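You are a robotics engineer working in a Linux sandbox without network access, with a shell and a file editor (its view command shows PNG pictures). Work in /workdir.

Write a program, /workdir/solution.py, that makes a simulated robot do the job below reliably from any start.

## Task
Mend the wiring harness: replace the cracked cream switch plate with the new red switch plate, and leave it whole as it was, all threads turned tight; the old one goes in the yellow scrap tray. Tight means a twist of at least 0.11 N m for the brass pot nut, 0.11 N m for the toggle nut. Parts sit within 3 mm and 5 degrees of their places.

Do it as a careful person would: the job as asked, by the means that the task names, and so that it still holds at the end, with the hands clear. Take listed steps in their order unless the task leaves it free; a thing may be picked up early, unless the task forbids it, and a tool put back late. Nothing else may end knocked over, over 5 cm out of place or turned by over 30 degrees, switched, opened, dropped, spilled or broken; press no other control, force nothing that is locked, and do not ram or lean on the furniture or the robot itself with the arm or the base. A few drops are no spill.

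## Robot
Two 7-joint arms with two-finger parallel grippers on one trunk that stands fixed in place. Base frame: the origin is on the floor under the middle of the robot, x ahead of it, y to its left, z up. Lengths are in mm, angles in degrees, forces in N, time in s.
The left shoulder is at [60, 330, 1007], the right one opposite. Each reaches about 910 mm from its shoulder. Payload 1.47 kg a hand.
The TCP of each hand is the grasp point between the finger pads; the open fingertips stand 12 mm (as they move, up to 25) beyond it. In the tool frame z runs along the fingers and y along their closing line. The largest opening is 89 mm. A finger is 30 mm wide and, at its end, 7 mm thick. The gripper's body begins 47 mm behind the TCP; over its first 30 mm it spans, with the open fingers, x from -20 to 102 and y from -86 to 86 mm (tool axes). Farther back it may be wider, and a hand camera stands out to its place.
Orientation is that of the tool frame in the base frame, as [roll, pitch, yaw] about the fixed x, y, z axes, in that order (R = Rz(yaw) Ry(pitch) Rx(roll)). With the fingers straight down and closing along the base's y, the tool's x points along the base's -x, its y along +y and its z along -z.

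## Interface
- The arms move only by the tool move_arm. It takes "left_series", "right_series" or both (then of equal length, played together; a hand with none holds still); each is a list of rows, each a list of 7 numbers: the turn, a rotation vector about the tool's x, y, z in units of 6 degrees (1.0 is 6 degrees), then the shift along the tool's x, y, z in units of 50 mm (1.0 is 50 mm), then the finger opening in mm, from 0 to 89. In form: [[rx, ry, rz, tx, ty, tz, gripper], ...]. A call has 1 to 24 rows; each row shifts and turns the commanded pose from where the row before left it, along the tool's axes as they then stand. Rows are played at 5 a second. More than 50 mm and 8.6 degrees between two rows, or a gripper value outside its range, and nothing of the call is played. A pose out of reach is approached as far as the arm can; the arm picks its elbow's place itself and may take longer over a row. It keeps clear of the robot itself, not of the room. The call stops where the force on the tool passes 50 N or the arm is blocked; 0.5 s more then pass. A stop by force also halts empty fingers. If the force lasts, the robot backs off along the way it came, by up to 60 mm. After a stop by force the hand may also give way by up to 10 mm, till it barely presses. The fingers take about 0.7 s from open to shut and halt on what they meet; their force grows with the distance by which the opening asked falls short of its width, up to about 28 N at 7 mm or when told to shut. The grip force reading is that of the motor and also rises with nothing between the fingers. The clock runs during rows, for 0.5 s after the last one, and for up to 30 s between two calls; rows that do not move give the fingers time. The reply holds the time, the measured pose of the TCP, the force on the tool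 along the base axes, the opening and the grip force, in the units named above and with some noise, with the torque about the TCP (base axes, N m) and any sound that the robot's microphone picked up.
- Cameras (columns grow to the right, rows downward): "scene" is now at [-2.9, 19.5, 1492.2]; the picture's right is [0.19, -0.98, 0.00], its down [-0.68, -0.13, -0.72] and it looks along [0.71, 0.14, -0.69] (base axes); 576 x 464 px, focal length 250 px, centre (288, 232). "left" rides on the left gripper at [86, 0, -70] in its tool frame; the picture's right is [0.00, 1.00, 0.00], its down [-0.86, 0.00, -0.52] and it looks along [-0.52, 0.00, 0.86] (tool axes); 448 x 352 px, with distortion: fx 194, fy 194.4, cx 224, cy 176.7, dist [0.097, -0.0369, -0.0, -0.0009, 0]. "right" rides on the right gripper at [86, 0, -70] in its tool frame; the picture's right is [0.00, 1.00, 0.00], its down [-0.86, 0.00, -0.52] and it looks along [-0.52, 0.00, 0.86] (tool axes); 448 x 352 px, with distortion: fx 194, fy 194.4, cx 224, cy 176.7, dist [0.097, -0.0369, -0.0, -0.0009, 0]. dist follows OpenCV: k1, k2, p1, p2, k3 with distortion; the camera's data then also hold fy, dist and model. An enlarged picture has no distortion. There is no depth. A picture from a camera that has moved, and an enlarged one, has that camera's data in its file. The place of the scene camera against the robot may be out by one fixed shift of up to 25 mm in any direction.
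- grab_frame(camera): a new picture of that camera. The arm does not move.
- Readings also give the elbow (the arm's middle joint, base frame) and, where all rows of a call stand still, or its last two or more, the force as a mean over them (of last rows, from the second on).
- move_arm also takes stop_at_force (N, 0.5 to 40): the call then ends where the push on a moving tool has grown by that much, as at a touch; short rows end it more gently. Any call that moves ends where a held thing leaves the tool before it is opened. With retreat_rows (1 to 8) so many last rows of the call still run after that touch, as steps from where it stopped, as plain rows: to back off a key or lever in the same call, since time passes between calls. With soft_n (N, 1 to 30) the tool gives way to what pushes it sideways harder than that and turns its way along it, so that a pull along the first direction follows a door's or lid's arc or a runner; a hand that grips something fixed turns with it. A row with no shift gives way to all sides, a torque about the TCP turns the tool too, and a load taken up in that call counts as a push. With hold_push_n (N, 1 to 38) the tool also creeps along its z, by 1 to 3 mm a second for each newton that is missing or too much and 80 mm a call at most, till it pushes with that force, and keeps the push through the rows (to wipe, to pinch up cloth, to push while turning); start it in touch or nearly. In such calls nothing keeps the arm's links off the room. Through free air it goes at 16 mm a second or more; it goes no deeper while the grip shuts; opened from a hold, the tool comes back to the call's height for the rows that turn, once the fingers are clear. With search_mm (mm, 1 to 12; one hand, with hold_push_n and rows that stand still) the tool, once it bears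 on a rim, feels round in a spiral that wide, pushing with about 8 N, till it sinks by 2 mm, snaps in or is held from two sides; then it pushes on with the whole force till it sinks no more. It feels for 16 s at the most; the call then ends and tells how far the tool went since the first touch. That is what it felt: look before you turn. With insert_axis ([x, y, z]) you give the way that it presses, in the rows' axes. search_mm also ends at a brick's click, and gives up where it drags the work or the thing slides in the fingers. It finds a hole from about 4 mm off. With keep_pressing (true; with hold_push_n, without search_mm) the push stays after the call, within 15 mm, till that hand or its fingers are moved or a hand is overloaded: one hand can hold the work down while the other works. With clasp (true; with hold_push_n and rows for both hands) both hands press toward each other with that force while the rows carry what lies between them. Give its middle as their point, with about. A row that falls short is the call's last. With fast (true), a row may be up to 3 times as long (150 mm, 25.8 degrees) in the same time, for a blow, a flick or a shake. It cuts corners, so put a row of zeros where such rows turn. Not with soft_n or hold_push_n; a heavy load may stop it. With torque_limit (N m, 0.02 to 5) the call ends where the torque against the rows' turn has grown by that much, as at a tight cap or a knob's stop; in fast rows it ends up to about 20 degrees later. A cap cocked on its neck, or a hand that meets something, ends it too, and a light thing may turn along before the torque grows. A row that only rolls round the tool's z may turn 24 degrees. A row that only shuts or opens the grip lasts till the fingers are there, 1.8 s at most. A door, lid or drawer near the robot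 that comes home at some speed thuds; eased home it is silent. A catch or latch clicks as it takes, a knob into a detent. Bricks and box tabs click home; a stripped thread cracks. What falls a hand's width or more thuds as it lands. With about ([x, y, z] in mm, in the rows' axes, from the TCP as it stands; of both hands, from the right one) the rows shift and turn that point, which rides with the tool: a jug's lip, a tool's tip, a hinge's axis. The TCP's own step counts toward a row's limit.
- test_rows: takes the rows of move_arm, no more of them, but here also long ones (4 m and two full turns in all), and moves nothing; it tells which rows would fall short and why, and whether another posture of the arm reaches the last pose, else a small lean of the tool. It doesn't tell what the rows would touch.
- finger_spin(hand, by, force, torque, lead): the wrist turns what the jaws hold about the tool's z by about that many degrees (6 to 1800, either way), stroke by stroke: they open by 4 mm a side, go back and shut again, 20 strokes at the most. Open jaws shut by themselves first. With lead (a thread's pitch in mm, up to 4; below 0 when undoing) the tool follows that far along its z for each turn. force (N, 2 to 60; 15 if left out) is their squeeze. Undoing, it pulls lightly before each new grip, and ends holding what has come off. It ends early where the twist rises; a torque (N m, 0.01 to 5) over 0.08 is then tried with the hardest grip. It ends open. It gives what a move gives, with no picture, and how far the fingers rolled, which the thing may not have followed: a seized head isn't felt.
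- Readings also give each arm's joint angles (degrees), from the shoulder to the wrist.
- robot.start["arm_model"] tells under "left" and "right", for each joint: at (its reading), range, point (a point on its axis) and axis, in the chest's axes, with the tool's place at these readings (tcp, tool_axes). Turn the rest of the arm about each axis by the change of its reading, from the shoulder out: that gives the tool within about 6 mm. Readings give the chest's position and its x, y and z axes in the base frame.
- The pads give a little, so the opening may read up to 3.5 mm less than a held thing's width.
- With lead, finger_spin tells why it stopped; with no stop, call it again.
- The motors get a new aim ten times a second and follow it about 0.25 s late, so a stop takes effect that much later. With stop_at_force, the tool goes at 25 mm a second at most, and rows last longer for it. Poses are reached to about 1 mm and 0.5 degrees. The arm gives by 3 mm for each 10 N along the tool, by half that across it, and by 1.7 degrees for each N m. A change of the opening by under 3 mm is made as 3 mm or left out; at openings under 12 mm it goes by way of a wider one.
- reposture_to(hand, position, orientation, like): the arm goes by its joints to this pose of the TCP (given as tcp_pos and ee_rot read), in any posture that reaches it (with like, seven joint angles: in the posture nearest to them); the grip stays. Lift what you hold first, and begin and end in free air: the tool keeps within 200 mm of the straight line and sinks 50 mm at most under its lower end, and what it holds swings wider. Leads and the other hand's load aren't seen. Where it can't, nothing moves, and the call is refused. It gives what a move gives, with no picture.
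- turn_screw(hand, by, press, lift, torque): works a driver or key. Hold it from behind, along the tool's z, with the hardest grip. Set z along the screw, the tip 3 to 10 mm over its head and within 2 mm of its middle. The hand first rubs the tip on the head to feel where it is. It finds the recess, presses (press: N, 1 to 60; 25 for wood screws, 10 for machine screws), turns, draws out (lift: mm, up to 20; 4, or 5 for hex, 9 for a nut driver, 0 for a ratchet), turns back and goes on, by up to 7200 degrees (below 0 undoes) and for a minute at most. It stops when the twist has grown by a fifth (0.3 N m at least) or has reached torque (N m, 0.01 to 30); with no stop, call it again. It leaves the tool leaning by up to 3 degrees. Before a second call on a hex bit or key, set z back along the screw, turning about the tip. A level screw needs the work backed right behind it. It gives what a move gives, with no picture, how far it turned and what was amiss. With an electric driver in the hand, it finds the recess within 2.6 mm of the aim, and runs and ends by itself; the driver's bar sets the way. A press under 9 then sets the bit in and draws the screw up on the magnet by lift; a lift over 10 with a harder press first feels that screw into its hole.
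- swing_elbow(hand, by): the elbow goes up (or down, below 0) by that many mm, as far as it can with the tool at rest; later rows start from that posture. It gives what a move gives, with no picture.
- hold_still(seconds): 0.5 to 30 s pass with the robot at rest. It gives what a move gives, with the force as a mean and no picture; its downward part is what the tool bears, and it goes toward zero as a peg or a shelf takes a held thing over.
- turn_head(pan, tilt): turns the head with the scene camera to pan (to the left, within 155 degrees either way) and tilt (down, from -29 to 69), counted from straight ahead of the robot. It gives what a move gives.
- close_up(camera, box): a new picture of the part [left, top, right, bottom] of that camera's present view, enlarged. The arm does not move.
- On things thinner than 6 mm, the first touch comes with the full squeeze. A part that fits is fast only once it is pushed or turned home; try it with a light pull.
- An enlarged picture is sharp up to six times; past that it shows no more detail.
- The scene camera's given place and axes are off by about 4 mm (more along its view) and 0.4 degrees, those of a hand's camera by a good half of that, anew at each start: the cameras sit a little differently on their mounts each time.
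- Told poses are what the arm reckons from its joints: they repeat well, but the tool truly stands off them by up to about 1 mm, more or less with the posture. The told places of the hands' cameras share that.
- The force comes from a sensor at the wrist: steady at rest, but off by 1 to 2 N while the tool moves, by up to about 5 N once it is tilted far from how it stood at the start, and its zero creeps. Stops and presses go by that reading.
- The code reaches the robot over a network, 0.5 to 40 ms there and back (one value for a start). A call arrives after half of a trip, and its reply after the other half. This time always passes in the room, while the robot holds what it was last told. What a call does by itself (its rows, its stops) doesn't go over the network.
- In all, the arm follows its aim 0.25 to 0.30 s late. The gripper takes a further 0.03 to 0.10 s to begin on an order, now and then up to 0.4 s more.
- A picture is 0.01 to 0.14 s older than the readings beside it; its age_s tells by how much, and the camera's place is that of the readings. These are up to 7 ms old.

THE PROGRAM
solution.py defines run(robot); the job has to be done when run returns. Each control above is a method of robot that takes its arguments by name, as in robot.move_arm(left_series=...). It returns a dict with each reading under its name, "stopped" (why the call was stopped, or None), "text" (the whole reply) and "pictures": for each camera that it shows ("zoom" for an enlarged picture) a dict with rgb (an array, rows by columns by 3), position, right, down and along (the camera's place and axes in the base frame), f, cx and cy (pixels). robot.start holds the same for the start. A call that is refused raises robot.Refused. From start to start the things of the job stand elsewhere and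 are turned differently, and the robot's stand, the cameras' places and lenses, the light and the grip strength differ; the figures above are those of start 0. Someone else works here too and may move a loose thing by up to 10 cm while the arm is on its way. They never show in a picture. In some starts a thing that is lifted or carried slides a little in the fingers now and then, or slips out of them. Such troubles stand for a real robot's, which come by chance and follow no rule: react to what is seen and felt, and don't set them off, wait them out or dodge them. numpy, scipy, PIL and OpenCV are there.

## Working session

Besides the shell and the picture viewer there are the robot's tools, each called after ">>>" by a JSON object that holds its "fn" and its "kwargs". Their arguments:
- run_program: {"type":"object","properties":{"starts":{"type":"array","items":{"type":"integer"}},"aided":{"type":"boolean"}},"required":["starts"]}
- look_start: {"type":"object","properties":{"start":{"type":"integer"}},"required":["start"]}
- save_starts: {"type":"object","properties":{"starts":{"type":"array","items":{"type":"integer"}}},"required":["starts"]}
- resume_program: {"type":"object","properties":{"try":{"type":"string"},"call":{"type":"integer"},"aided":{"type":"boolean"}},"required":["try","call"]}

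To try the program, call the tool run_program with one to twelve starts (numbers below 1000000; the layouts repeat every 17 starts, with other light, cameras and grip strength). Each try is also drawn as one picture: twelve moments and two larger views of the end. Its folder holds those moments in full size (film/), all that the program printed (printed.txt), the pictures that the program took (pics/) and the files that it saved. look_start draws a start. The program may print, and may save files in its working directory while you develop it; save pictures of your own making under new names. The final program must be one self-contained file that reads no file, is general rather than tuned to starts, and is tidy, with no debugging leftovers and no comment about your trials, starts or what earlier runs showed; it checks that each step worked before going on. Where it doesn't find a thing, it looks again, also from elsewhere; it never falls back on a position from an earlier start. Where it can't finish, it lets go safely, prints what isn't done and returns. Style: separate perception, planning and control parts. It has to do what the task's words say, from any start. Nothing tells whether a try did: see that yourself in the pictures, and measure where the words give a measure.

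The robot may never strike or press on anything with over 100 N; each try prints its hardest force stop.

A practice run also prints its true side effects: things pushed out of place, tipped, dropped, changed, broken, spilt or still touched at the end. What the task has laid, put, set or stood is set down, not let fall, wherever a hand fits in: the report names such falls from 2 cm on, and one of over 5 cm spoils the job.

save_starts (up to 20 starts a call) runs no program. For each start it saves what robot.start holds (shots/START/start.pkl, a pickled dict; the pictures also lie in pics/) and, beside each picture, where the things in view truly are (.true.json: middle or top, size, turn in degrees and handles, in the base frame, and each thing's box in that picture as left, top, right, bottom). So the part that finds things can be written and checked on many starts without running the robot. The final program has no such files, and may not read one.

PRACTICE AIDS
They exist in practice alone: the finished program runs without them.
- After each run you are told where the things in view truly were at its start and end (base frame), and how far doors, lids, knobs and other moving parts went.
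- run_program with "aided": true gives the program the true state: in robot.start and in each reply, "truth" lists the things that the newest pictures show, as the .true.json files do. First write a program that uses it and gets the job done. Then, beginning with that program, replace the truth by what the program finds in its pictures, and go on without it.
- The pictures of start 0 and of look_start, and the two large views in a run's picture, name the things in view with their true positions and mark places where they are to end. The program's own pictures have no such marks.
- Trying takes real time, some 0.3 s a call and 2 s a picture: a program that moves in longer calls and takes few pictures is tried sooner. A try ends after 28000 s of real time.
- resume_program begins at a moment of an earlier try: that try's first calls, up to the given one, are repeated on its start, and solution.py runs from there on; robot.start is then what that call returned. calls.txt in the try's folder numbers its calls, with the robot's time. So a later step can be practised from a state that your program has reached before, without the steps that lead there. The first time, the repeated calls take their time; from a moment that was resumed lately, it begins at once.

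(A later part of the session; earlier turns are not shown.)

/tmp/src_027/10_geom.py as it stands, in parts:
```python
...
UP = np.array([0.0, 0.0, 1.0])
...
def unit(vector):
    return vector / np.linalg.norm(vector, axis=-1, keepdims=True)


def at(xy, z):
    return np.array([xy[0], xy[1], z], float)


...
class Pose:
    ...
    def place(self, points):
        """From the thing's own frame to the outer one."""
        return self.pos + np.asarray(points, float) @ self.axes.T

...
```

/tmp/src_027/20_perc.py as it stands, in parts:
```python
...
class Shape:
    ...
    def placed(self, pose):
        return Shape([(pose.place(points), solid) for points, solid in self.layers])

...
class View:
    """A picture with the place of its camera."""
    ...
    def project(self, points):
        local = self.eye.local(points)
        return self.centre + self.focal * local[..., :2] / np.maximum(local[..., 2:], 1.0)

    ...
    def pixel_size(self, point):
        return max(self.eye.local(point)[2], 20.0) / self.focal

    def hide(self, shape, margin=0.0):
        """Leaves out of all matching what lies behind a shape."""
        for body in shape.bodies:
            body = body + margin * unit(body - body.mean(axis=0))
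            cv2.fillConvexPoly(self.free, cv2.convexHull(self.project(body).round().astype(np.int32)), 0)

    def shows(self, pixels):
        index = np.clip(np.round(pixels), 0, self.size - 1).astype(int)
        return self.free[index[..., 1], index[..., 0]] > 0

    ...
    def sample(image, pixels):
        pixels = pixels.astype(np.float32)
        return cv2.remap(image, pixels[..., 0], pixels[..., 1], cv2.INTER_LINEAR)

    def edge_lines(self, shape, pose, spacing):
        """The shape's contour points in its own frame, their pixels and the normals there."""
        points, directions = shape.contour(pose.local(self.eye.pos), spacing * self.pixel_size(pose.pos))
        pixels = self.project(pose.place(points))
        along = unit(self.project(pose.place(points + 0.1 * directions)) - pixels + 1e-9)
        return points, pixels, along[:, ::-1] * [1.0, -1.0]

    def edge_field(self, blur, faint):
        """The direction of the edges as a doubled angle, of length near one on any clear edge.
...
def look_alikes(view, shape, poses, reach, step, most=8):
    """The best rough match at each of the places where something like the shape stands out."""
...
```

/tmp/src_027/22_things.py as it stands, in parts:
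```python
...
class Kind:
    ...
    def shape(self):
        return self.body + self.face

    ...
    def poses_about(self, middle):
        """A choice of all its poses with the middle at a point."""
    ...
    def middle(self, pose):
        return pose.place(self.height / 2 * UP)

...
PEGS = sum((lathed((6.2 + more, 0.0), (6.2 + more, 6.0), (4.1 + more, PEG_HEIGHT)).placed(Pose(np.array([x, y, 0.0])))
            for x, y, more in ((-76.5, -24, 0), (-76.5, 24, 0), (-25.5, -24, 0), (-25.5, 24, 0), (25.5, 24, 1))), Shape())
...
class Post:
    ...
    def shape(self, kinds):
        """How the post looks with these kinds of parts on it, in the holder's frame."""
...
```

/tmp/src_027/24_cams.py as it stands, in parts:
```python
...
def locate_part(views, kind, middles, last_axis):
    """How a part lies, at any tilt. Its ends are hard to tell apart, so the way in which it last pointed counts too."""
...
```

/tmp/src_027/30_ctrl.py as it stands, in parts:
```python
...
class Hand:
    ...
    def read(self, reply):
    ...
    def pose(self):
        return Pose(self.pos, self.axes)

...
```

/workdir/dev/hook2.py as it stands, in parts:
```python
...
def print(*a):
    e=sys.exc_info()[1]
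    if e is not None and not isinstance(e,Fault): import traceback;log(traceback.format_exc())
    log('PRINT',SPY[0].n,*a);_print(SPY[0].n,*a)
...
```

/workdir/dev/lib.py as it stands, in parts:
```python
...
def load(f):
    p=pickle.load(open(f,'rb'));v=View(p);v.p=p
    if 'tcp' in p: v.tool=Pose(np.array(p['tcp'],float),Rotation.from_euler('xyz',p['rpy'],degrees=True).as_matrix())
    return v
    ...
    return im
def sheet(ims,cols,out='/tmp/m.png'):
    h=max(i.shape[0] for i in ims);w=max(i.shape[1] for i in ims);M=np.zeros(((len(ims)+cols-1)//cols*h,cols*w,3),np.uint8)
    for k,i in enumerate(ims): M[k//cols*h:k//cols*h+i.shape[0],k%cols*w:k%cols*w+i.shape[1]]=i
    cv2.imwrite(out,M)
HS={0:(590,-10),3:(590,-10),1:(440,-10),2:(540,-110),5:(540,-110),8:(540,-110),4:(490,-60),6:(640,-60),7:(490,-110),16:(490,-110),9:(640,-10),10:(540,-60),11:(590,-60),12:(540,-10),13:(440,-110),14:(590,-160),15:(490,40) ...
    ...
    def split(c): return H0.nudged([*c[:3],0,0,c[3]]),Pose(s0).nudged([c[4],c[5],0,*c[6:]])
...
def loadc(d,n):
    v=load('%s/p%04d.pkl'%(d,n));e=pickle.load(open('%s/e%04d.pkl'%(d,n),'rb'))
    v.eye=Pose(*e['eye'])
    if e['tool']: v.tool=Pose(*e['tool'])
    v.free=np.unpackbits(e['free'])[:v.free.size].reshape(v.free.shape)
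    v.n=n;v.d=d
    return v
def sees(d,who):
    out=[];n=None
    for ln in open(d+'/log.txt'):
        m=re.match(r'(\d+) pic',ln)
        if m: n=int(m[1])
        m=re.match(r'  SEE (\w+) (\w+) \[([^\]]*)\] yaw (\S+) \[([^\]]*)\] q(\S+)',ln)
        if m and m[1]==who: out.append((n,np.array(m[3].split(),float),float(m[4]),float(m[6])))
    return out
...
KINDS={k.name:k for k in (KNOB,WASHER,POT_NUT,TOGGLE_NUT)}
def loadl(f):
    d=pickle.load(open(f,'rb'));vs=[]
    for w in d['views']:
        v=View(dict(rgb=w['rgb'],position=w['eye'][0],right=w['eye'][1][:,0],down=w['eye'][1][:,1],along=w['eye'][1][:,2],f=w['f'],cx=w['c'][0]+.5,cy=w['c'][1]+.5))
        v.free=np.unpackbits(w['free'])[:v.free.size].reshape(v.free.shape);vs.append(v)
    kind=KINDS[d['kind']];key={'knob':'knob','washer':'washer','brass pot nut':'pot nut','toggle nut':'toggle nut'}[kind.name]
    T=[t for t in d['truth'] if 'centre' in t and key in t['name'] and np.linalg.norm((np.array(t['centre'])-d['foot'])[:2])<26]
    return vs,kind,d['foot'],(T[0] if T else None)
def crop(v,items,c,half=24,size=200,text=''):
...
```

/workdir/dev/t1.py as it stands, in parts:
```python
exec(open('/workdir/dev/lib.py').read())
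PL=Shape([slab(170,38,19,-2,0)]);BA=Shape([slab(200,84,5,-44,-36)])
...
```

>>> {"fn": "run_program", "kwargs": {"starts": [25,26,27,28]}}

```text
start 25: the program ran to its end; ended at 1124 s after 726 calls; force stops 0; side effects: none; picture: runs/028_start25/film.png
truly, at the start (base frame, mm): new red switch plate middle [641.0, -113.0, 916.0], turned -101.0 degrees; black dress washer middle [540.0, -110.0, 946.0], turned -90.0 degrees; black dress washer middle [540.0, -164.0, 946.0], turned -90.0 degrees; dome knob middle [540.0, -110.0, 964.0], turned -90.0 degrees; dome knob middle [540.0, -164.0, 964.0], turned -90.0 degrees; toggle nut middle [540.0, -54.0, 947.0], turned -90.0 degrees; cracked cream switch plate middle [540.0, -110.0, 943.0], turned -90.0 degrees; scrap top [613.0, 74.0, 904.0], turned -83.0 degrees; harness holder middle [540.0, -110.0, 935.0], turned -90.0 degrees; yellow scrap tray middle [613.0, 74.0, 912.0], turned -83.0 degrees; peg board middle [602.0, -288.0, 910.0], turned -90.0 degrees
truly, at the end (base frame, mm): new red switch plate middle [537.0, -110.0, 943.0], turned -90.0 degrees; black dress washer middle [538.0, -110.0, 946.0], turned -87.0 degrees; black dress washer middle [537.0, -164.0, 946.0], turned -91.0 degrees; brass pot nut middle [537.0, -110.0, 951.0], turned -82.0 degrees; dome knob middle [537.0, -110.0, 964.0], turned -90.0 degrees; dome knob middle [537.0, -164.0, 964.0], turned -90.0 degrees; toggle nut middle [537.0, -54.0, 947.0], turned -85.0 degrees; cracked cream switch plate middle [612.0, 76.0, 905.0], turned 7.0 degrees; scrap top [613.0, 74.0, 904.0], turned -83.0 degrees; peg board middle [602.0, -288.0, 910.0], turned -90.0 degrees; harness holder middle [537.0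, -110.0, 935.0], turned -90.0 degrees
truly, parts that move: buffing wheel turns from 0 (shut) to 360 (open) degrees: 0 at the start, 0 to 0 on the way, 0 at the end
brass pot nut: tight with 0.19 N m
brass pot nut: tight with 0.20 N m
toggle nut: tight with 0.22 N m
Done.

start 26: the program ran to its end; ended at 1274 s after 825 calls; force stops 0; side effects: none; picture: runs/028_start26/film.png
truly, at the start (base frame, mm): new red switch plate middle [726.0, -8.0, 916.0], turned -94.0 degrees; black dress washer middle [640.0, -10.0, 946.0], turned -90.0 degrees; black dress washer middle [640.0, -64.0, 946.0], turned -90.0 degrees; brass pot nut middle [640.0, -10.0, 951.0], turned -90.0 degrees; dome knob middle [640.0, -10.0, 964.0], turned -90.0 degrees; dome knob middle [640.0, -64.0, 964.0], turned -90.0 degrees; toggle nut middle [640.0, 46.0, 947.0], turned -90.0 degrees; cracked cream switch plate middle [640.0, -10.0, 943.0], turned -90.0 degrees; scrap top [683.0, 174.0, 904.0], turned -84.0 degrees; harness holder middle [640.0, -10.0, 935.0], turned -90.0 degrees; yellow scrap tray middle [683.0, 174.0, 912.0], turned -84.0 degrees; peg board middle [702.0, -188.0, 910.0], turned -90.0 degrees
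truly, at the end (base frame, mm): new red switch plate middle [640.0, -10.0, 943.0], turned -90.0 degrees; black dress washer middle [640.0, -10.0, 946.0], turned -91.0 degrees; brass pot nut middle [640.0, -10.0, 951.0], turned -79.0 degrees; dome knob middle [640.0, -10.0, 964.0], turned -90.0 degrees; dome knob middle [640.0, -64.0, 964.0], turned -90.0 degrees; toggle nut middle [640.0, 46.0, 947.0], turned 137.0 degrees; cracked cream switch plate middle [683.0, 173.0, 905.0], turned 6.0 degrees; scrap top [683.0, 174.0, 904.0], turned -84.0 degrees
truly, parts that move: buffing wheel turns from 0 (shut) to 360 (open) degrees: 0 at the start, 0 to 0 on the way, 0 at the end
take off a toggle nut: the bench is not bare there
take off a toggle nut: the bench is not bare there
take off a toggle nut: the bench is not bare there
take off a toggle nut: the bench is not bare there
take off a washer: the fingers closed to 30.4 mm where 26 mm were expected
brass pot nut: tight with 0.20 N m
put back a brass pot nut: the brass pot nut does not pass over its post
put back a brass pot nut: the brass pot nut does not pass over its post
brass pot nut: tight with 0.22 N m
toggle nut: tight with 0.22 N m
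Done.

start 27: the program ran to its end; ended at 1132 s after 738 calls; force stops 0; side effects: none; picture: runs/028_start27/film.png
truly, at the start (base frame, mm): new red switch plate middle [676.0, -65.0, 916.0], turned -91.0 degrees; black dress washer middle [540.0, -60.0, 946.0], turned -90.0 degrees; black dress washer middle [540.0, -114.0, 946.0], turned -90.0 degrees; dome knob middle [540.0, -60.0, 964.0], turned -90.0 degrees; brass pot nut middle [540.0, -114.0, 951.0], turned -90.0 degrees; dome knob middle [540.0, -114.0, 964.0], turned -90.0 degrees; toggle nut middle [540.0, -4.0, 947.0], turned -90.0 degrees; cracked cream switch plate middle [540.0, -60.0, 943.0], turned -90.0 degrees; scrap top [630.0, 130.0, 904.0], turned -100.0 degrees; harness holder middle [540.0, -60.0, 935.0], turned -90.0 degrees; peg board middle [602.0, -238.0, 910.0], turned -90.0 degrees; yellow scrap tray middle [630.0, 130.0, 912.0], turned -100.0 degrees; plate rest middle [702.0, -65.0, 907.0], turned -91.0 degrees
truly, at the end (base frame, mm): new red switch plate middle [540.0, -60.0, 943.0], turned -90.0 degrees; black dress washer middle [539.0, -60.0, 946.0], turned -92.0 degrees; black dress washer middle [540.0, -113.0, 946.0], turned -92.0 degrees; brass pot nut middle [540.0, -59.0, 951.0], turned -89.0 degrees; dome knob middle [540.0, -59.0, 964.0], turned -91.0 degrees; brass pot nut middle [540.0, -113.0, 951.0], turned -56.0 degrees; dome knob middle [540.0, -113.0, 964.0], turned -90.0 degrees; toggle nut middle [540.0, -3.0, 947.0], turned -87.0 degrees; cracked cream switch plate middle [626.0, 126.0, 905.0], turned -7.0 degrees; scrap top [630.0, 128.0, 904.0], turned -100.0 degrees; peg board middle [602.0, -238.0, 910.0],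 turned -90.0 degrees
truly, parts that move: cleaner lid turns from 0 (shut) to 105 (open) degrees: -0 at the start, -0 to -0 on the way, -0 at the end; buffing wheel turns from 0 (shut) to 360 (open) degrees: 0 at the start, 0 to 0 on the way, 0 at the end
brass pot nut: tight with 0.20 N m
brass pot nut: tight with 0.20 N m
toggle nut: tight with 0.23 N m
Done.

start 28: the program ran to its end; ended at 1309 s after 819 calls; force stops 0; side effects: none; picture: runs/028_start28/film.png
truly, at the start (base frame, mm): new red switch plate middle [703.0, -54.0, 916.0], turned -78.0 degrees; black dress washer middle [590.0, -60.0, 946.0], turned -90.0 degrees; black dress washer middle [590.0, -114.0, 946.0], turned -90.0 degrees; dome knob middle [590.0, -60.0, 964.0], turned -90.0 degrees; dome knob middle [590.0, -114.0, 964.0], turned -90.0 degrees; toggle nut middle [590.0, -4.0, 947.0], turned -90.0 degrees; cracked cream switch plate middle [590.0, -60.0, 943.0], turned -90.0 degrees; scrap top [682.0, 133.0, 904.0], turned -86.0 degrees; harness holder middle [590.0, -60.0, 935.0], turned -90.0 degrees; peg board middle [652.0, -238.0, 910.0], turned -90.0 degrees
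truly, at the end (base frame, mm): new red switch plate middle [588.0, -62.0, 943.0], turned -91.0 degrees; black dress washer middle [588.0, -62.0, 946.0], turned -90.0 degrees; black dress washer middle [587.0, -116.0, 946.0], turned -94.0 degrees; brass pot nut middle [587.0, -62.0, 951.0], turned -87.0 degrees; dome knob middle [587.0, -62.0, 964.0], turned -90.0 degrees; dome knob middle [587.0, -116.0, 964.0], turned -89.0 degrees; toggle nut middle [588.0, -6.0, 947.0], turned -87.0 degrees; cracked cream switch plate middle [680.0, 132.0, 905.0], turned -175.0 degrees; scrap top [682.0, 133.0, 904.0], turned -86.0 degrees
truly, parts that move: buffing wheel turns from 0 (shut) to 360 (open) degrees: 0 at the start, 0 to 0 on the way, 0 at the end
take off a washer: the washer does not lie where it was put
take off a washer: the fingers do not get down round the washer
brass pot nut: tight with 0.20 N m
brass pot nut: tight with 0.22 N m
toggle nut: tight with 0.24 N m
Done.
```

View /workdir/runs/028_start26/film.png

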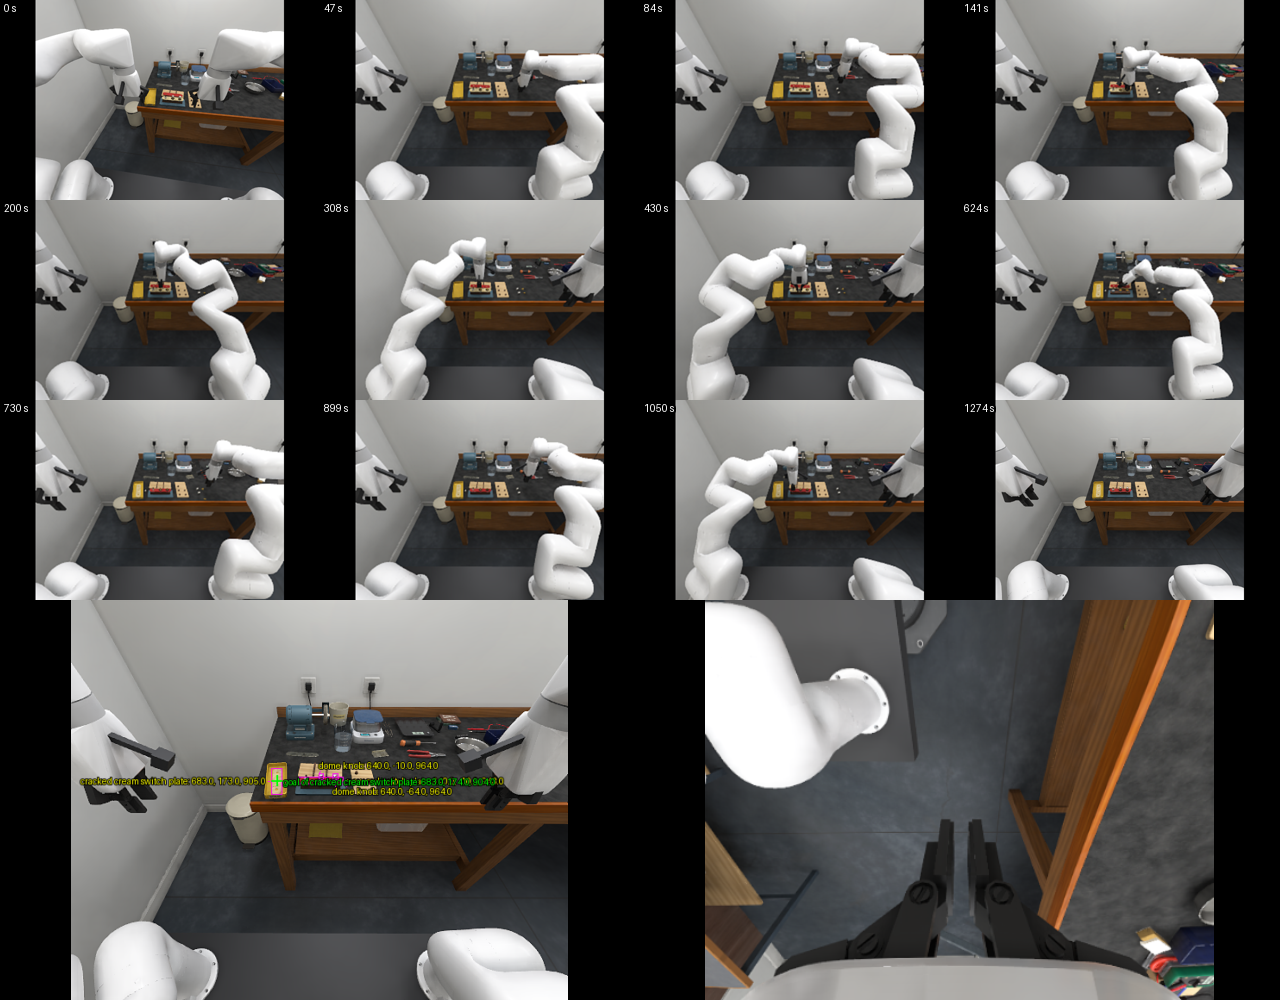

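```bash
cd /workdir; ls runs/028_start26 | head; ls runs/028_start26/pics | head -8; sed -n 1,6p runs/028_start26/calls.txt | cut -c1-400; cat runs/028_start26/printed.txt
```

```text
calls.txt
film
film.png
pics
printed.txt
solution.py
000_left.json
000_left.png
000_right.json
000_right.png
000_scene.json
000_scene.png
001_left.json
001_left.png
1 0.1 s grab_frame
2 0.1 s grab_frame
3 3.2 s move_arm
4 6.3 s move_arm
5 7.4 s turn_head
6 7.4 s close_up
take off a toggle nut: the bench is not bare there
take off a toggle nut: the bench is not bare there
take off a toggle nut: the bench is not bare there
take off a toggle nut: the bench is not bare there
take off a washer: the fingers closed to 30.4 mm where 26 mm were expected
brass pot nut: tight with 0.20 N m
put back a brass pot nut: the brass pot nut does not pass over its post
put back a brass pot nut: the brass pot nut does not pass over its post
brass pot nut: tight with 0.22 N m
toggle nut: tight with 0.22 N m
Done.
```

```bash
cd /workdir; ls runs/028_start26/pics/*.png | wc -l; python3 - <<'E'
import json,glob
for f in sorted(glob.glob('runs/028_start26/pics/*.json')):
    j=json.load(open(f)); print(f.split('/')[-1][:-5],[round(x) for x in j.get('position',[])],end=' | ')
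print(); print(j)
E
grep -n close_up runs/028_start26/calls.txt | awk '{printf "%s:%s ",$1,$2}'; cat dev/pm.py
```

```text
56
000_left [260, 184, 1225] | 000_right [275, -150, 1228] | 000_scene [1, 13, 1497] | 001_left [259, 184, 1225] | 002_right [275, -150, 1228] | 007_zoom [-2, 0, 1490] | 010_zoom [640, 71, 1101] | 013_zoom [641, -96, 1094] | 017_zoom [640, 76, 1096] | 023_zoom [705, -104, 1102] | 025_zoom [641, 14, 1076] | 045_zoom [648, -236, 1030] | 050_zoom [641, 68, 1076] | 069_zoom [700, -236, 1030] | 074_zoom [641, 13, 1077] | 150_zoom [654, -285, 1030] | 154_zoom [640, 68, 1077] | 223_zoom [705, -285, 1029] | 231_zoom [630, -89, 1100] | 233_zoom [629, 83, 1102] | 235_zoom [630, -89, 1102] | 237_zoom [640, -30, 1076] | 325_zoom [675, 26, 1078] | 330_zoom [640, 11, 1076] | 341_zoom [641, 13, 1076] | 361_zoom [610, -197, 1029] | 365_zoom [641, 67, 1076] | 385_zoom [648, -338, 1030] | 389_zoom [638, 76, 1099] | 395_zoom [641, -71, 1080] | 406_zoom [749, 184, 1111] | 417_zoom [598, 165, 1087] | 419_zoom [649, -57, 1088] | 425_zoom [731, -8, 1070] | 437_zoom [599, -42, 1127] | 441_zoom [641, -2, 1088] | 452_zoom [643, 77, 1087] | 456_zoom [610, -198, 1030] | 468_zoom [641, 13, 1077] | 480_zoom [650, -339, 1029] | 493_zoom [641, 68, 1076] | 509_zoom [655, -284, 1030] | 513_zoom [655, -339, 1102] | 517_zoom [520, -405, 1076] | 519_zoom [628, -426, 1077] | 534_zoom [641, 13, 1076] | 610_zoom [706, -284, 1030] | 623_zoom [641, 68, 1077] | 630_zoom [641, 67, 1076] | 637_zoom [641, 67, 1076] | 714_zoom [674, 24, 1077] | 727_zoom [640, -29, 1078] | 817_zoom [649, -236, 1029] | 829_zoom [640, 11, 1077] | 850_zoom [700, -236, 1029] | 863_zoom [641, 68, 1076] | 
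{'position': [641.0, 67.7, 1076.1], 'right': [1.0, -0.0045, -0.0013], 'down': [-0.0031, -0.8566, 0.516], 'along': [-0.0034, -0.516, -0.8566], 'f': 646.4, 'cx': 222.8, 'cy': 121.7, 'age_s': 0.035}
6:6:7.4 8:8:12.0 10:10:17.7 13:13:24.3 18:18:32.1 20:20:33.8 36:36:55.5 40:40:60.1 56:56:81.8 60:60:86.1 123:123:189.8 127:127:194.7 188:188:298.6 195:195:309.3 197:197:314.9 199:199:320.8 201:201:322.6 282:282:475.0 286:286:482.9 297:297:495.7 316:316:521.2 320:320:525.6 339:339:552.5 343:343:557.5 348:348:567.5 359:359:584.2 369:369:602.5 371:371:605.5 377:377:617.5 388:388:632.9 392:392:638.4 403:403:652.4 406:406:657.4 418:418:672.3 430:430:691.5 442:442:707.5 457:457:732.3 461:461:735.7 465:465:750.4 467:467:753.1 481:481:777.1 555:555:886.0 567:567:901.9 574:574:909.0 581:581:916.1 656:656:1028.2 669:669:1045.2 756:756:1175.2 768:768:1190.1 789:789:1222.1 801:801:1237.4 import sys,cv2,numpy as np,pickle
out=sys.argv[1];cols=int(sys.argv[2]);sc=float(sys.argv[3]);fs=sys.argv[4:]
ims=[]
for f in fs:
    im=pickle.load(open(f,'rb'))['rgb'][...,::-1].copy(); im=cv2.resize(im,None,fx=sc,fy=sc,interpolation=cv2.INTER_CUBIC if sc>1 else cv2.INTER_AREA)
    cv2.putText(im,f.split('/')[-1][:-4],(3,14),0,0.45,(0,255,0),1);ims.append(im)
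h=max(i.shape[0] for i in ims);w=max(i.shape[1] for i in ims)
rows=(len(ims)+cols-1)//cols
M=np.zeros((rows*h,cols*w,3),np.uint8)
for k,i in enumerate(ims): M[k//cols*h:k//cols*h+i.shape[0],k%cols*w:k%cols*w+i.shape[1]]=i
cv2.imwrite(out,M)
```

```bash
cd /workdir; cat > dev/im.py <<'E'
import sys,cv2,numpy as np,glob
d=sys.argv[1];cols=int(sys.argv[2]);sc=float(sys.argv[3])
ims=[]
for n in sys.argv[4:]:
    f=glob.glob('/workdir/runs/%s/pics/%03d_*.png'%(d,int(n)))[0]
    im=cv2.resize(cv2.imread(f),None,fx=sc,fy=sc,interpolation=cv2.INTER_CUBIC if sc>1 else cv2.INTER_AREA)
    cv2.putText(im,n,(3,14),0,0.45,(0,255,0),1);ims.append(im)
h=max(i.shape[0] for i in ims);w=max(i.shape[1] for i in ims)
M=np.zeros(((len(ims)+cols-1)//cols*h,cols*w,3),np.uint8)
for k,i in enumerate(ims): M[k//cols*h:k//cols*h+i.shape[0],k%cols*w:k%cols*w+i.shape[1]]=i
cv2.imwrite('/tmp/m.png',M)
E
python3 dev/im.py 028_start26 4 0.72 7 325 330 341 509 513 517 519 610 623 630 637
```

```text
(no output)
```

View /tmp/m.png

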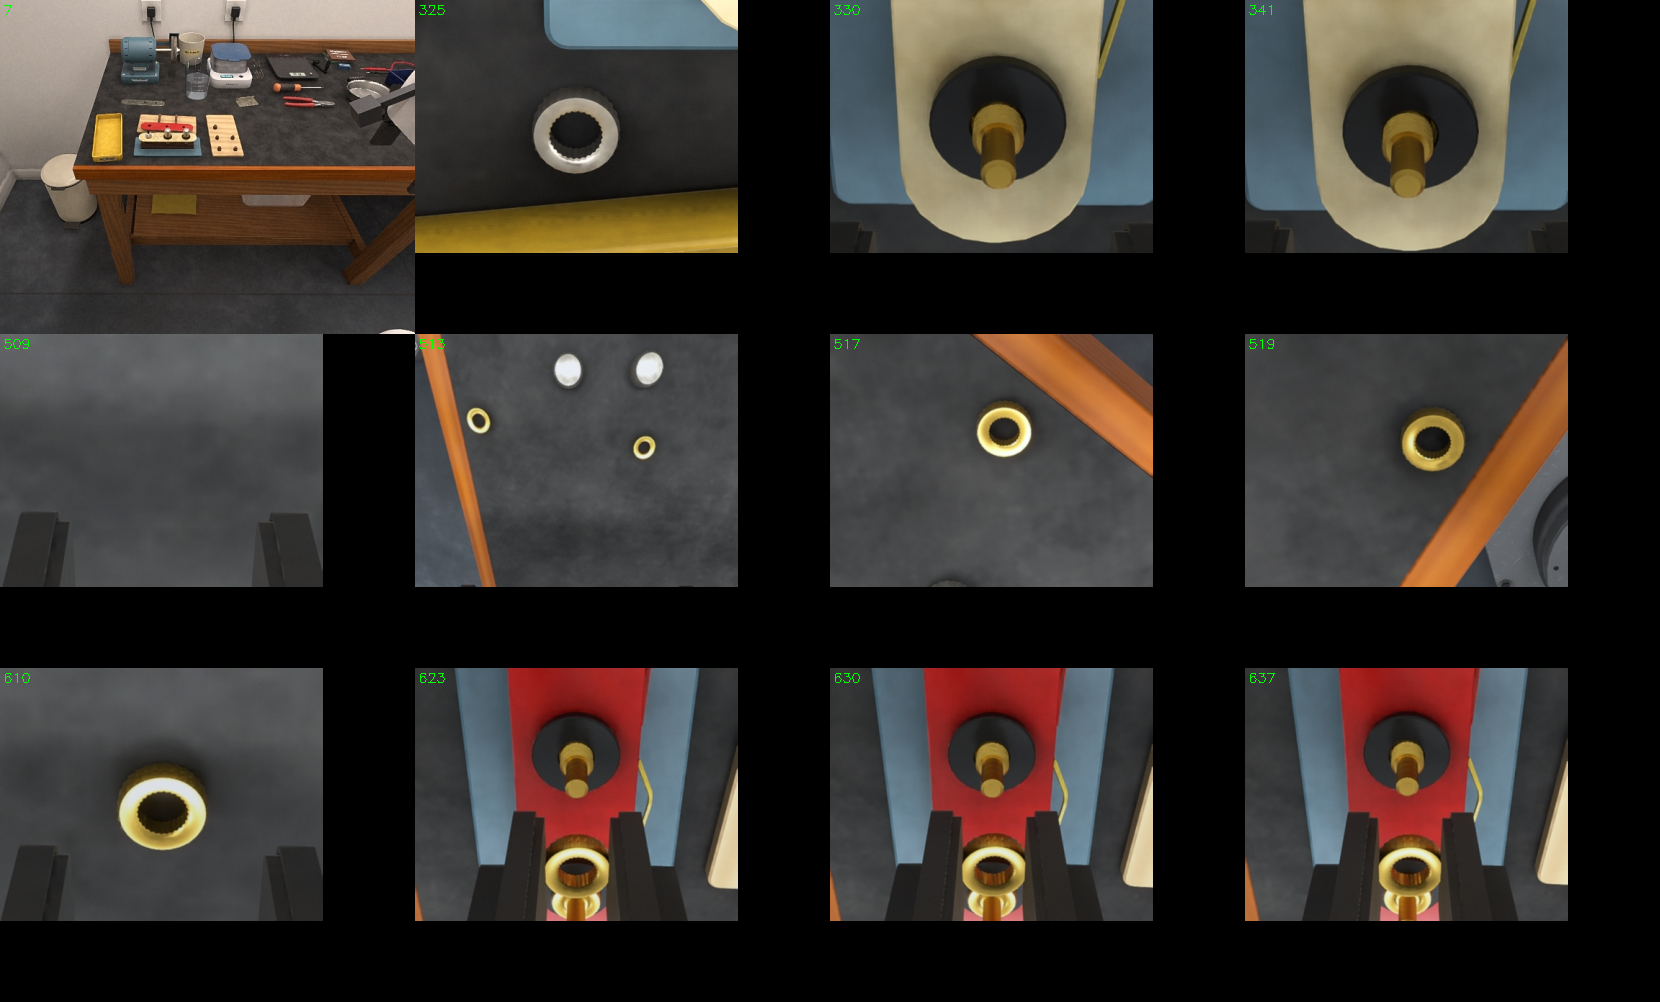

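```bash
cd /workdir; python3 - <<'E'
import pickle,glob
for r in ('026','027'):
    fs=glob.glob('runs/%s*/l0*.pkl'%r); print(r,len(fs),pickle.load(open(fs[0],'rb')).keys())
E
cat > dev/loc.py <<'E'
exec(open('/workdir/dev/lib.py').read())
exec(os.environ.get('X',''))
from multiprocessing import Pool
def one(f):
    vs,kind,foot,T=loadl(f);d=pickle.load(open(f,'rb'))
    if os.environ.get('K') and os.environ['K'] not in kind.name: return None
    key={'knob':'knob','washer':'washer','brass pot nut':'pot nut','toggle nut':'toggle nut'}[kind.name]
    H=HS[int(f.split('start')[1].split('/')[0])%17]
    if 'line' in d:
        line=d['line'];last=d['last']
        T=[t for t in d['truth'] if 'centre' in t and key in t['name'] and np.linalg.norm(line-t['centre'],axis=1).min()<9];T=T[0] if T else None
    else:
        ray=unit(np.array([.2,-.4,-1]));rs=np.random.RandomState(int(f[-8:-4]));last=UP
        c=np.array(T['centre'])+rs.randn(3)*1.5 if T else foot+9*UP
        line=np.array([c+ray*(z-c[2])/ray[2] for z in np.arange(901,968 if c[2]>925 else 928,2.)])
        for v in vs: v.hide(PEGS.placed(Pose(np.array([H[0]+62,H[1]-178,908.]))),1.5)
    t=time.time();m=locate_part(vs,kind,line,last);mid=kind.middle(m.pose)
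    tag=f.split('/')[-2][2:].replace('_start','/')+':'+f[-7:-4]
    err=np.linalg.norm(mid-T['centre']) if T else 99
    if not T:
        for t_ in d['truth']:
            if 'centre' in t_ and any(k in t_['name'] for k in('knob','nut','washer')) and np.linalg.norm(mid-t_['centre'])<7: return None
    bad=T and (err>2.2 or abs(m.pose.tilt-(min(T['tilt'],180-T['tilt']) if kind.two_faced else T['tilt']))>8)
    c=T['centre'] if T else mid
    return tag,m.quality,err,m.pose.tilt,T and T['tilt'],kind.name.split()[-1],bad,time.time()-t,[crop(v,[(kind.shape,m.pose)],c,text='%s q%.2f t%.0f'%(tag,m.quality,m.pose.tilt)) for v in vs]
fs=sorted(f for a in sys.argv[1:] for f in glob.glob('/workdir/runs/%s*/l0*.pkl'%a))
R=[r for r in Pool(2).map(one,fs) if r]
for k in ('knob','nut','washer'):
    print(k,'true',' '.join('%.2f/%d'%(r[1],r[3]) for r in sorted(R,key=lambda r:r[1]) if r[5]==k and not r[6] and r[4] is not None))
    print(k,'false',' '.join('%.2f/%d'%(r[1],r[3]) for r in sorted(R,key=lambda r:-r[1]) if r[5]==k and r[4] is None))
for r in R:
    if r[6]: print('BAD %s q%.2f err%.1f tilt%.0f/%d %s'%r[:6])
print(len(R),'cases; %.1fs'%np.mean([r[7] for r in R]))
ims=[i for r in R if r[6] for i in r[8]][:48]
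if ims: sheet(ims,8)
E
cat > dev/wide.py <<'E'
exec(open('/workdir/dev/lib.py').read())
exec(os.environ.get('X',''))
from multiprocessing import Pool
def one(a):
    d,n,name=a;kind=KINDS[name];key={'knob':'knob','washer':'washer','brass pot nut':'pot nut','toggle nut':'toggle nut'}[name]
    if os.environ.get('K') and os.environ['K'] not in name: return None
    v=loadc(d,n);mid=pickle.load(open('%s/e%04d.pkl'%(d,n),'rb'))['mid']
    H=HS[int(d.split('start')[1])%17]
    T=[t for t in v.p['truth'] if 'centre' in t and key in t['name'] and np.abs(np.array(t['centre'][:2])-mid[:2]).max()<85 and not(abs(t['centre'][0]-H[0])<3 and t['centre'][2]>940 and t['tilt']<5) and v.shows(v.project(np.array(t['centre'])))]
    if not T: return None
    v.hide(PEGS.placed(Pose(np.array([H[0]+62,H[1]-178,908.]))),1.5)
    t=time.time();ms=look_alikes(v,kind.shape,[p for z in (3,36) for p in kind.poses_about(at(mid,900+z+kind.height/2))],90,2.0)
    px=v.project(np.array(T[0]['centre']));s=v.pixel_size(np.array(T[0]['centre']))
    others=[v.project(np.array(t_['centre'])) for t_ in v.p['truth'] if 'centre' in t_ and t_ is not T[0] and any(k in t_['name'] for k in('knob','nut','washer'))]
    ms=[m for m in ms if not others or np.linalg.norm(np.array(others)-v.project(kind.middle(m.pose)),axis=1).min()*s>6]
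    dist=[np.linalg.norm(v.project(kind.middle(m.pose))-px)*s for m in ms];k=int(np.argmin(dist))
    fit_=[m for m,dd in zip(ms,dist) if dd>8]
    if dist[k]>8: k=-1
    return name.split()[-1],'%s:%d r%d q%.2f/%.2f'%(d[-8:].replace('_start',''),n,k,ms[k].quality,max([m.quality for m in fit_],default=0)),time.time()-t,k,crop(v,[(kind.shape,ms[k].pose)] if k>=0 else [],T[0]['centre'],text='%s:%d r%d'%(d[-8:].replace('_start',''),n,k))
A=[]
for a in sys.argv[1:]:
  for d in sorted(glob.glob('/workdir/runs/%s*'%a)):
    name='knob';cnt=0
    for ln in open(d+'/log.txt'):
        if ln.startswith('DROP'): name=re.match(r'DROP \d+ ([a-z ]+) \[',ln)[1];cnt=0
        if ln.startswith('  ALIKE'):
            cnt+=1
            if cnt<=3: A.append((d,int(ln.split()[1]),name))
R=[r for r in Pool(2).map(one,A) if r]
for k in ('knob','nut','washer'):
    print(k,sum(r[0]==k and r[3]==0 for r in R),'first; others:',' | '.join(r[1] for r in R if r[0]==k and r[3]!=0))
print('%.1fs'%np.mean([r[2] for r in R]))
ims=[r[4] for r in R if r[3]!=0][:48]
if ims: sheet(ims,8)
E
export OMP_NUM_THREADS=1; time python3 dev/loc.py 026 027;
```

```text
026 146 dict_keys(['views', 'kind', 'foot', 'truth'])
027 109 dict_keys(['views', 'kind', 'foot', 'line', 'last', 'truth'])
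knob true 0.54/89 0.54/89 0.57/90 0.58/90 0.60/89 0.64/90 0.65/90 0.66/90 0.66/89 0.67/90 0.68/90 0.69/1 0.70/90 0.71/90 0.72/89 0.73/90 0.73/90 0.74/86 0.74/179 0.74/89 0.74/90 0.76/90 0.76/89 0.76/179 0.76/89 0.77/89 0.78/89 0.78/90 0.79/86 0.79/89 0.79/90 0.79/89 0.80/89 0.80/90 0.81/89 0.83/178 0.84/90 0.87/178 0.87/179 0.91/0 0.92/0 0.94/0 0.94/0 0.95/0 0.95/0
knob false 0.50/96 0.48/47 0.47/45 0.47/132 0.47/132 0.46/125 0.45/127 0.44/131 0.43/138 0.43/124 0.42/47 0.42/131 0.42/46 0.41/50 0.40/131 0.40/92 0.40/91 0.40/46 0.40/89 0.39/85 0.39/76 0.39/44 0.39/47 0.38/141 0.38/42 0.38/92 0.38/141 0.38/123 0.37/38 0.37/46 0.37/44 0.36/138 0.36/36 0.36/57 0.36/140 0.35/137 0.35/58 0.35/45 0.35/93 0.34/116 0.34/149 0.34/175 0.33/124 0.32/84 0.32/41 0.32/133 0.32/87 0.31/133 0.31/45 0.31/128 0.31/82 0.30/44 0.30/82 0.30/131 0.30/133 0.30/86 0.30/132 0.30/84 0.30/44 0.29/84 0.29/92 0.29/87 0.29/136 0.29/130 0.29/117 0.29/129 0.29/82 0.28/50 0.28/82 0.28/133 0.28/48 0.28/47 0.28/49 0.28/97 0.28/74 0.28/142 0.28/83 0.28/90 0.28/84 0.27/49 0.27/129 0.27/44 0.27/98 0.26/86 0.26/38 0.26/96 0.26/87 0.25/86 0.24/84 0.24/91 0.24/89 0.24/88 0.23/45 0.23/49 0.23/48 0.23/48 0.23/81 0.22/124 0.22/46 0.22/86 0.21/86 0.21/45 0.21/132 0.21/41 0.20/91 0.18/86 0.18/88 0.18/89 0.17/90 0.15/91
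nut true 0.86/89 0.87/5 0.92/3 0.92/1 0.94/4 0.94/1 0.95/3 0.96/0 0.96/1 0.96/1
nut false 0.49/60 0.40/59 0.39/89 0.38/60 0.36/65 0.35/63 0.35/60 0.35/64 0.34/64 0.33/59 0.31/72 0.31/35 0.30/81 0.29/80 0.29/88 0.28/85 0.28/79 0.28/87 0.27/81 0.27/80 0.27/61 0.26/80 0.26/61 0.25/79 0.24/58 0.23/64
washer true 0.77/1 0.79/0 0.80/0 0.81/34 0.81/0 0.82/34 0.83/34 0.83/34 0.84/0 0.85/30 0.85/31 0.86/31 0.86/31 0.87/0
washer false 0.61/59 0.61/60 0.60/60 0.59/60 0.59/59 0.59/60 0.59/59 0.59/58 0.58/60 0.58/60 0.58/61 0.57/59 0.56/60 0.54/60 0.54/60 0.45/67 0.45/59 0.44/68 0.43/87 0.43/88 0.42/88 0.42/67 0.41/68 0.40/89 0.39/57 0.38/67 0.38/83 0.38/78 0.38/83 0.36/82 0.36/62 0.35/62 0.35/61 0.34/66 0.34/62 0.34/61 0.33/61 0.31/28 0.31/29 0.29/27 0.29/4 0.28/85 0.28/63 0.26/61 0.22/84 0.19/61
BAD 6/2:167 q0.33 err7.9 tilt88/90 knob
BAD 6/2:387 q0.33 err6.5 tilt87/90 knob
BAD 6/2:393 q0.44 err2.3 tilt45/90 knob
254 cases; 1.8s
real	4m2.453s
user	7m44.939s
sys	0m2.155s
```

```bash
cd /workdir; export OMP_NUM_THREADS=1; time python3 dev/wide.py 026 027
```

```text
knob 31 first; others: 61:142 r2 q0.49/0.50 | 61:156 r3 q0.47/0.49 | 62:150 r1 q0.46/0.49 | 66:142 r1 q0.60/0.61 | 70:101 r1 q0.67/0.69
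nut 9 first; others: 70:233 r2 q0.59/0.62 | 70:244 r1 q0.69/0.70
washer 6 first; others: 70:352 r-1 q0.56/0.76 | 70:370 r-1 q0.61/0.76 | 70:388 r-1 q0.57/0.67 | 71:338 r6 q0.60/0.77 | 71:348 r3 q0.68/0.73 | 71:380 r1 q0.47/0.52 | 71:390 r1 q0.62/0.64 | 71:409 r2 q0.45/0.54 | 72:414 r-1 q0.36/0.53 | 72:421 r1 q0.63/0.64 | 72:440 r-1 q0.38/0.52 | 76:360 r-1 q0.60/0.74 | 76:378 r-1 q0.56/0.74 | 76:393 r-1 q0.58/0.75
6.4s
real	3m43.740s
user	7m1.858s
sys	0m1.093s
```

```bash
cd /workdir; export OMP_NUM_THREADS=1; cat > /tmp/x1.py <<'E'
def agreement(self, shape, pose, shifts, step=0.0, faint=0.0):
    step /= self.pixel_size(pose.pos)
    points, _, normals = self.edge_lines(shape, pose, max(4.0, 1.2 * step) if step else 3.0)
    pixels = self.project(pose.place(points) + shifts[:, None])
    doubled = np.stack([normals[:, 0] ** 2 - normals[:, 1] ** 2, 2 * normals[:, 0] * normals[:, 1]], axis=-1)
    m=doubled.mean(axis=0)
    weights = 1.0 - KAP*doubled @ m
    along = self.sample(self.edge_field(round(max(1.0, 0.4 * step) * 2) / 2, faint), pixels) * doubled*weights[:,None]
    return along.sum(axis=(1, 2)) / np.maximum(self.shows(pixels)@weights, 0.4 * weights.sum()) - PEN*m@m
View.agreement=agreement
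E
for x in "KAP=1;PEN=0" "KAP=1;PEN=0.15;FAINT=6"; do echo "$x"; K=washer X="$x;exec(open('/tmp/x1.py').read())" python3 dev/wide.py 026 027 | tail -2; done
```

```text
KAP=1;PEN=0
washer 14 first; others: 70:352 r-1 q0.40/0.49 | 70:370 r-1 q0.39/0.47 | 70:388 r-1 q0.39/0.45 | 76:360 r2 q0.45/0.48 | 76:378 r4 q0.41/0.50 | 76:393 r3 q0.42/0.46
7.3s
KAP=1;PEN=0.15;FAINT=6
washer 17 first; others: 70:352 r5 q0.40/0.49 | 70:370 r1 q0.42/0.44 | 70:388 r1 q0.43/0.46
6.6s
```

View /tmp/m.png

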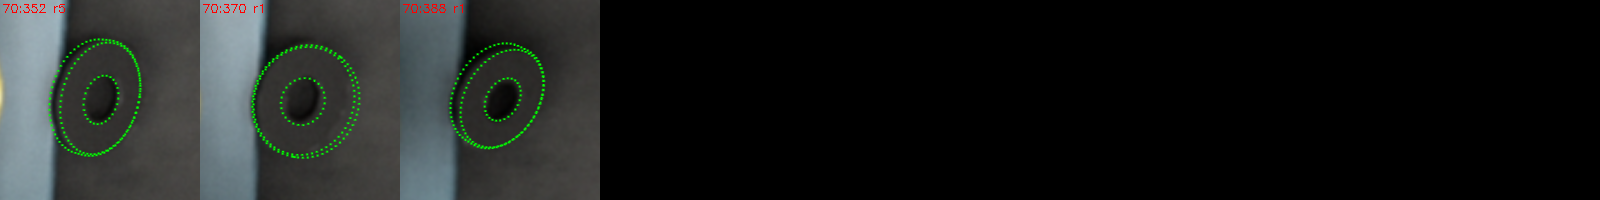

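```bash
cd /workdir; export OMP_NUM_THREADS=1; for x in "KAP=1;PEN=0.15;FAINT=3"; do echo "$x"; K=washer X="$x;exec(open('/tmp/x1.py').read())" python3 dev/wide.py 026 027 | tail -2; done;  x="KAP=1;PEN=0.15;FAINT=6"; X="$x;exec(open('/tmp/x1.py').read())" python3 dev/wide.py 026 027
```

```text
KAP=1;PEN=0.15;FAINT=3
washer 17 first; others: 70:352 r4 q0.45/0.52 | 70:370 r1 q0.45/0.47 | 70:388 r1 q0.47/0.48
6.3s
knob 33 first; others: 61:131 r2 q0.58/0.59 | 61:142 r1 q0.57/0.59 | 66:142 r1 q0.64/0.65
nut 10 first; others: 70:244 r1 q0.70/0.73
washer 17 first; others: 70:352 r5 q0.40/0.49 | 70:370 r1 q0.42/0.44 | 70:388 r1 q0.43/0.46
5.4s
```

```bash
cd /workdir; export OMP_NUM_THREADS=1; x="KAP=1;PEN=0.15;FAINT=6"; X="$x;exec(open('/tmp/x1.py').read())" python3 dev/loc.py 026 027 | cut -c1-420
```

```text
knob true 0.52/89 0.54/89 0.54/89 0.55/89 0.57/90 0.58/90 0.61/90 0.64/90 0.65/90 0.67/89 0.67/90 0.68/90 0.69/90 0.69/0 0.70/90 0.71/89 0.71/90 0.72/90 0.73/86 0.73/89 0.73/90 0.74/179 0.75/89 0.75/89 0.75/89 0.76/90 0.76/179 0.77/89 0.78/89 0.78/89 0.78/86 0.78/90 0.79/90 0.79/89 0.80/90 0.80/89 0.83/178 0.83/90 0.87/178 0.87/179 0.91/0 0.92/0 0.94/0 0.94/0 0.94/0 0.94/0
knob false 0.60/96 0.52/44 0.47/126 0.47/132 0.47/132 0.45/125 0.45/91 0.44/131 0.44/126 0.43/36 0.43/138 0.43/123 0.42/131 0.42/129 0.42/46 0.41/139 0.40/131 0.40/137 0.40/44 0.39/43 0.39/88 0.38/143 0.38/99 0.37/135 0.37/92 0.37/39 0.36/45 0.36/145 0.36/46 0.36/44 0.36/93 0.35/142 0.35/92 0.35/36 0.34/91 0.34/127 0.34/128 0.34/149 0.34/175 0.33/43 0.33/124 0.31/84 0.31/85 0.31/45 0.31/43 0.31/133 0.30/46 0.29/88 0.
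nut true 0.82/89 0.87/5 0.92/3 0.92/1 0.94/4 0.94/1 0.95/3 0.96/0 0.96/1 0.96/1
nut false 0.35/30 0.34/60 0.33/32 0.30/34 0.29/23 0.28/60 0.25/56 0.24/58 0.18/64 0.18/86 0.16/34 0.16/87 0.16/50 0.15/81 0.15/73 0.15/74 0.15/80 0.14/71 0.14/81 0.14/80 0.12/53 0.12/53 0.11/80
washer true 0.77/1 0.78/0 0.80/0 0.81/34 0.81/0 0.82/34 0.83/34 0.83/34 0.84/0 0.85/30 0.85/31 0.86/31 0.86/31 0.87/0
washer false 0.34/30 0.31/25 0.31/24 0.31/30 0.31/90 0.31/26 0.30/88 0.29/37 0.28/53 0.28/55 0.28/87 0.28/34 0.28/31 0.26/30 0.26/85 0.26/87 0.25/88 0.25/85 0.25/84 0.25/88 0.25/63 0.24/55 0.24/85 0.24/27 0.23/89 0.22/84 0.22/28 0.21/61 0.21/61 0.19/65 0.19/29 0.19/56 0.19/27 0.17/24 0.17/60 0.17/31 0.16/70 0.15/85 0.14/24 0.14/80 0.14/43 0.13/35 0.12/85 0.11/68 0.08/77 0.05/79
BAD 6/0:053 q0.52 err2.4 tilt45/90 knob
BAD 6/2:393 q0.42 err2.3 tilt45/90 knob
251 cases; 1.7s
```

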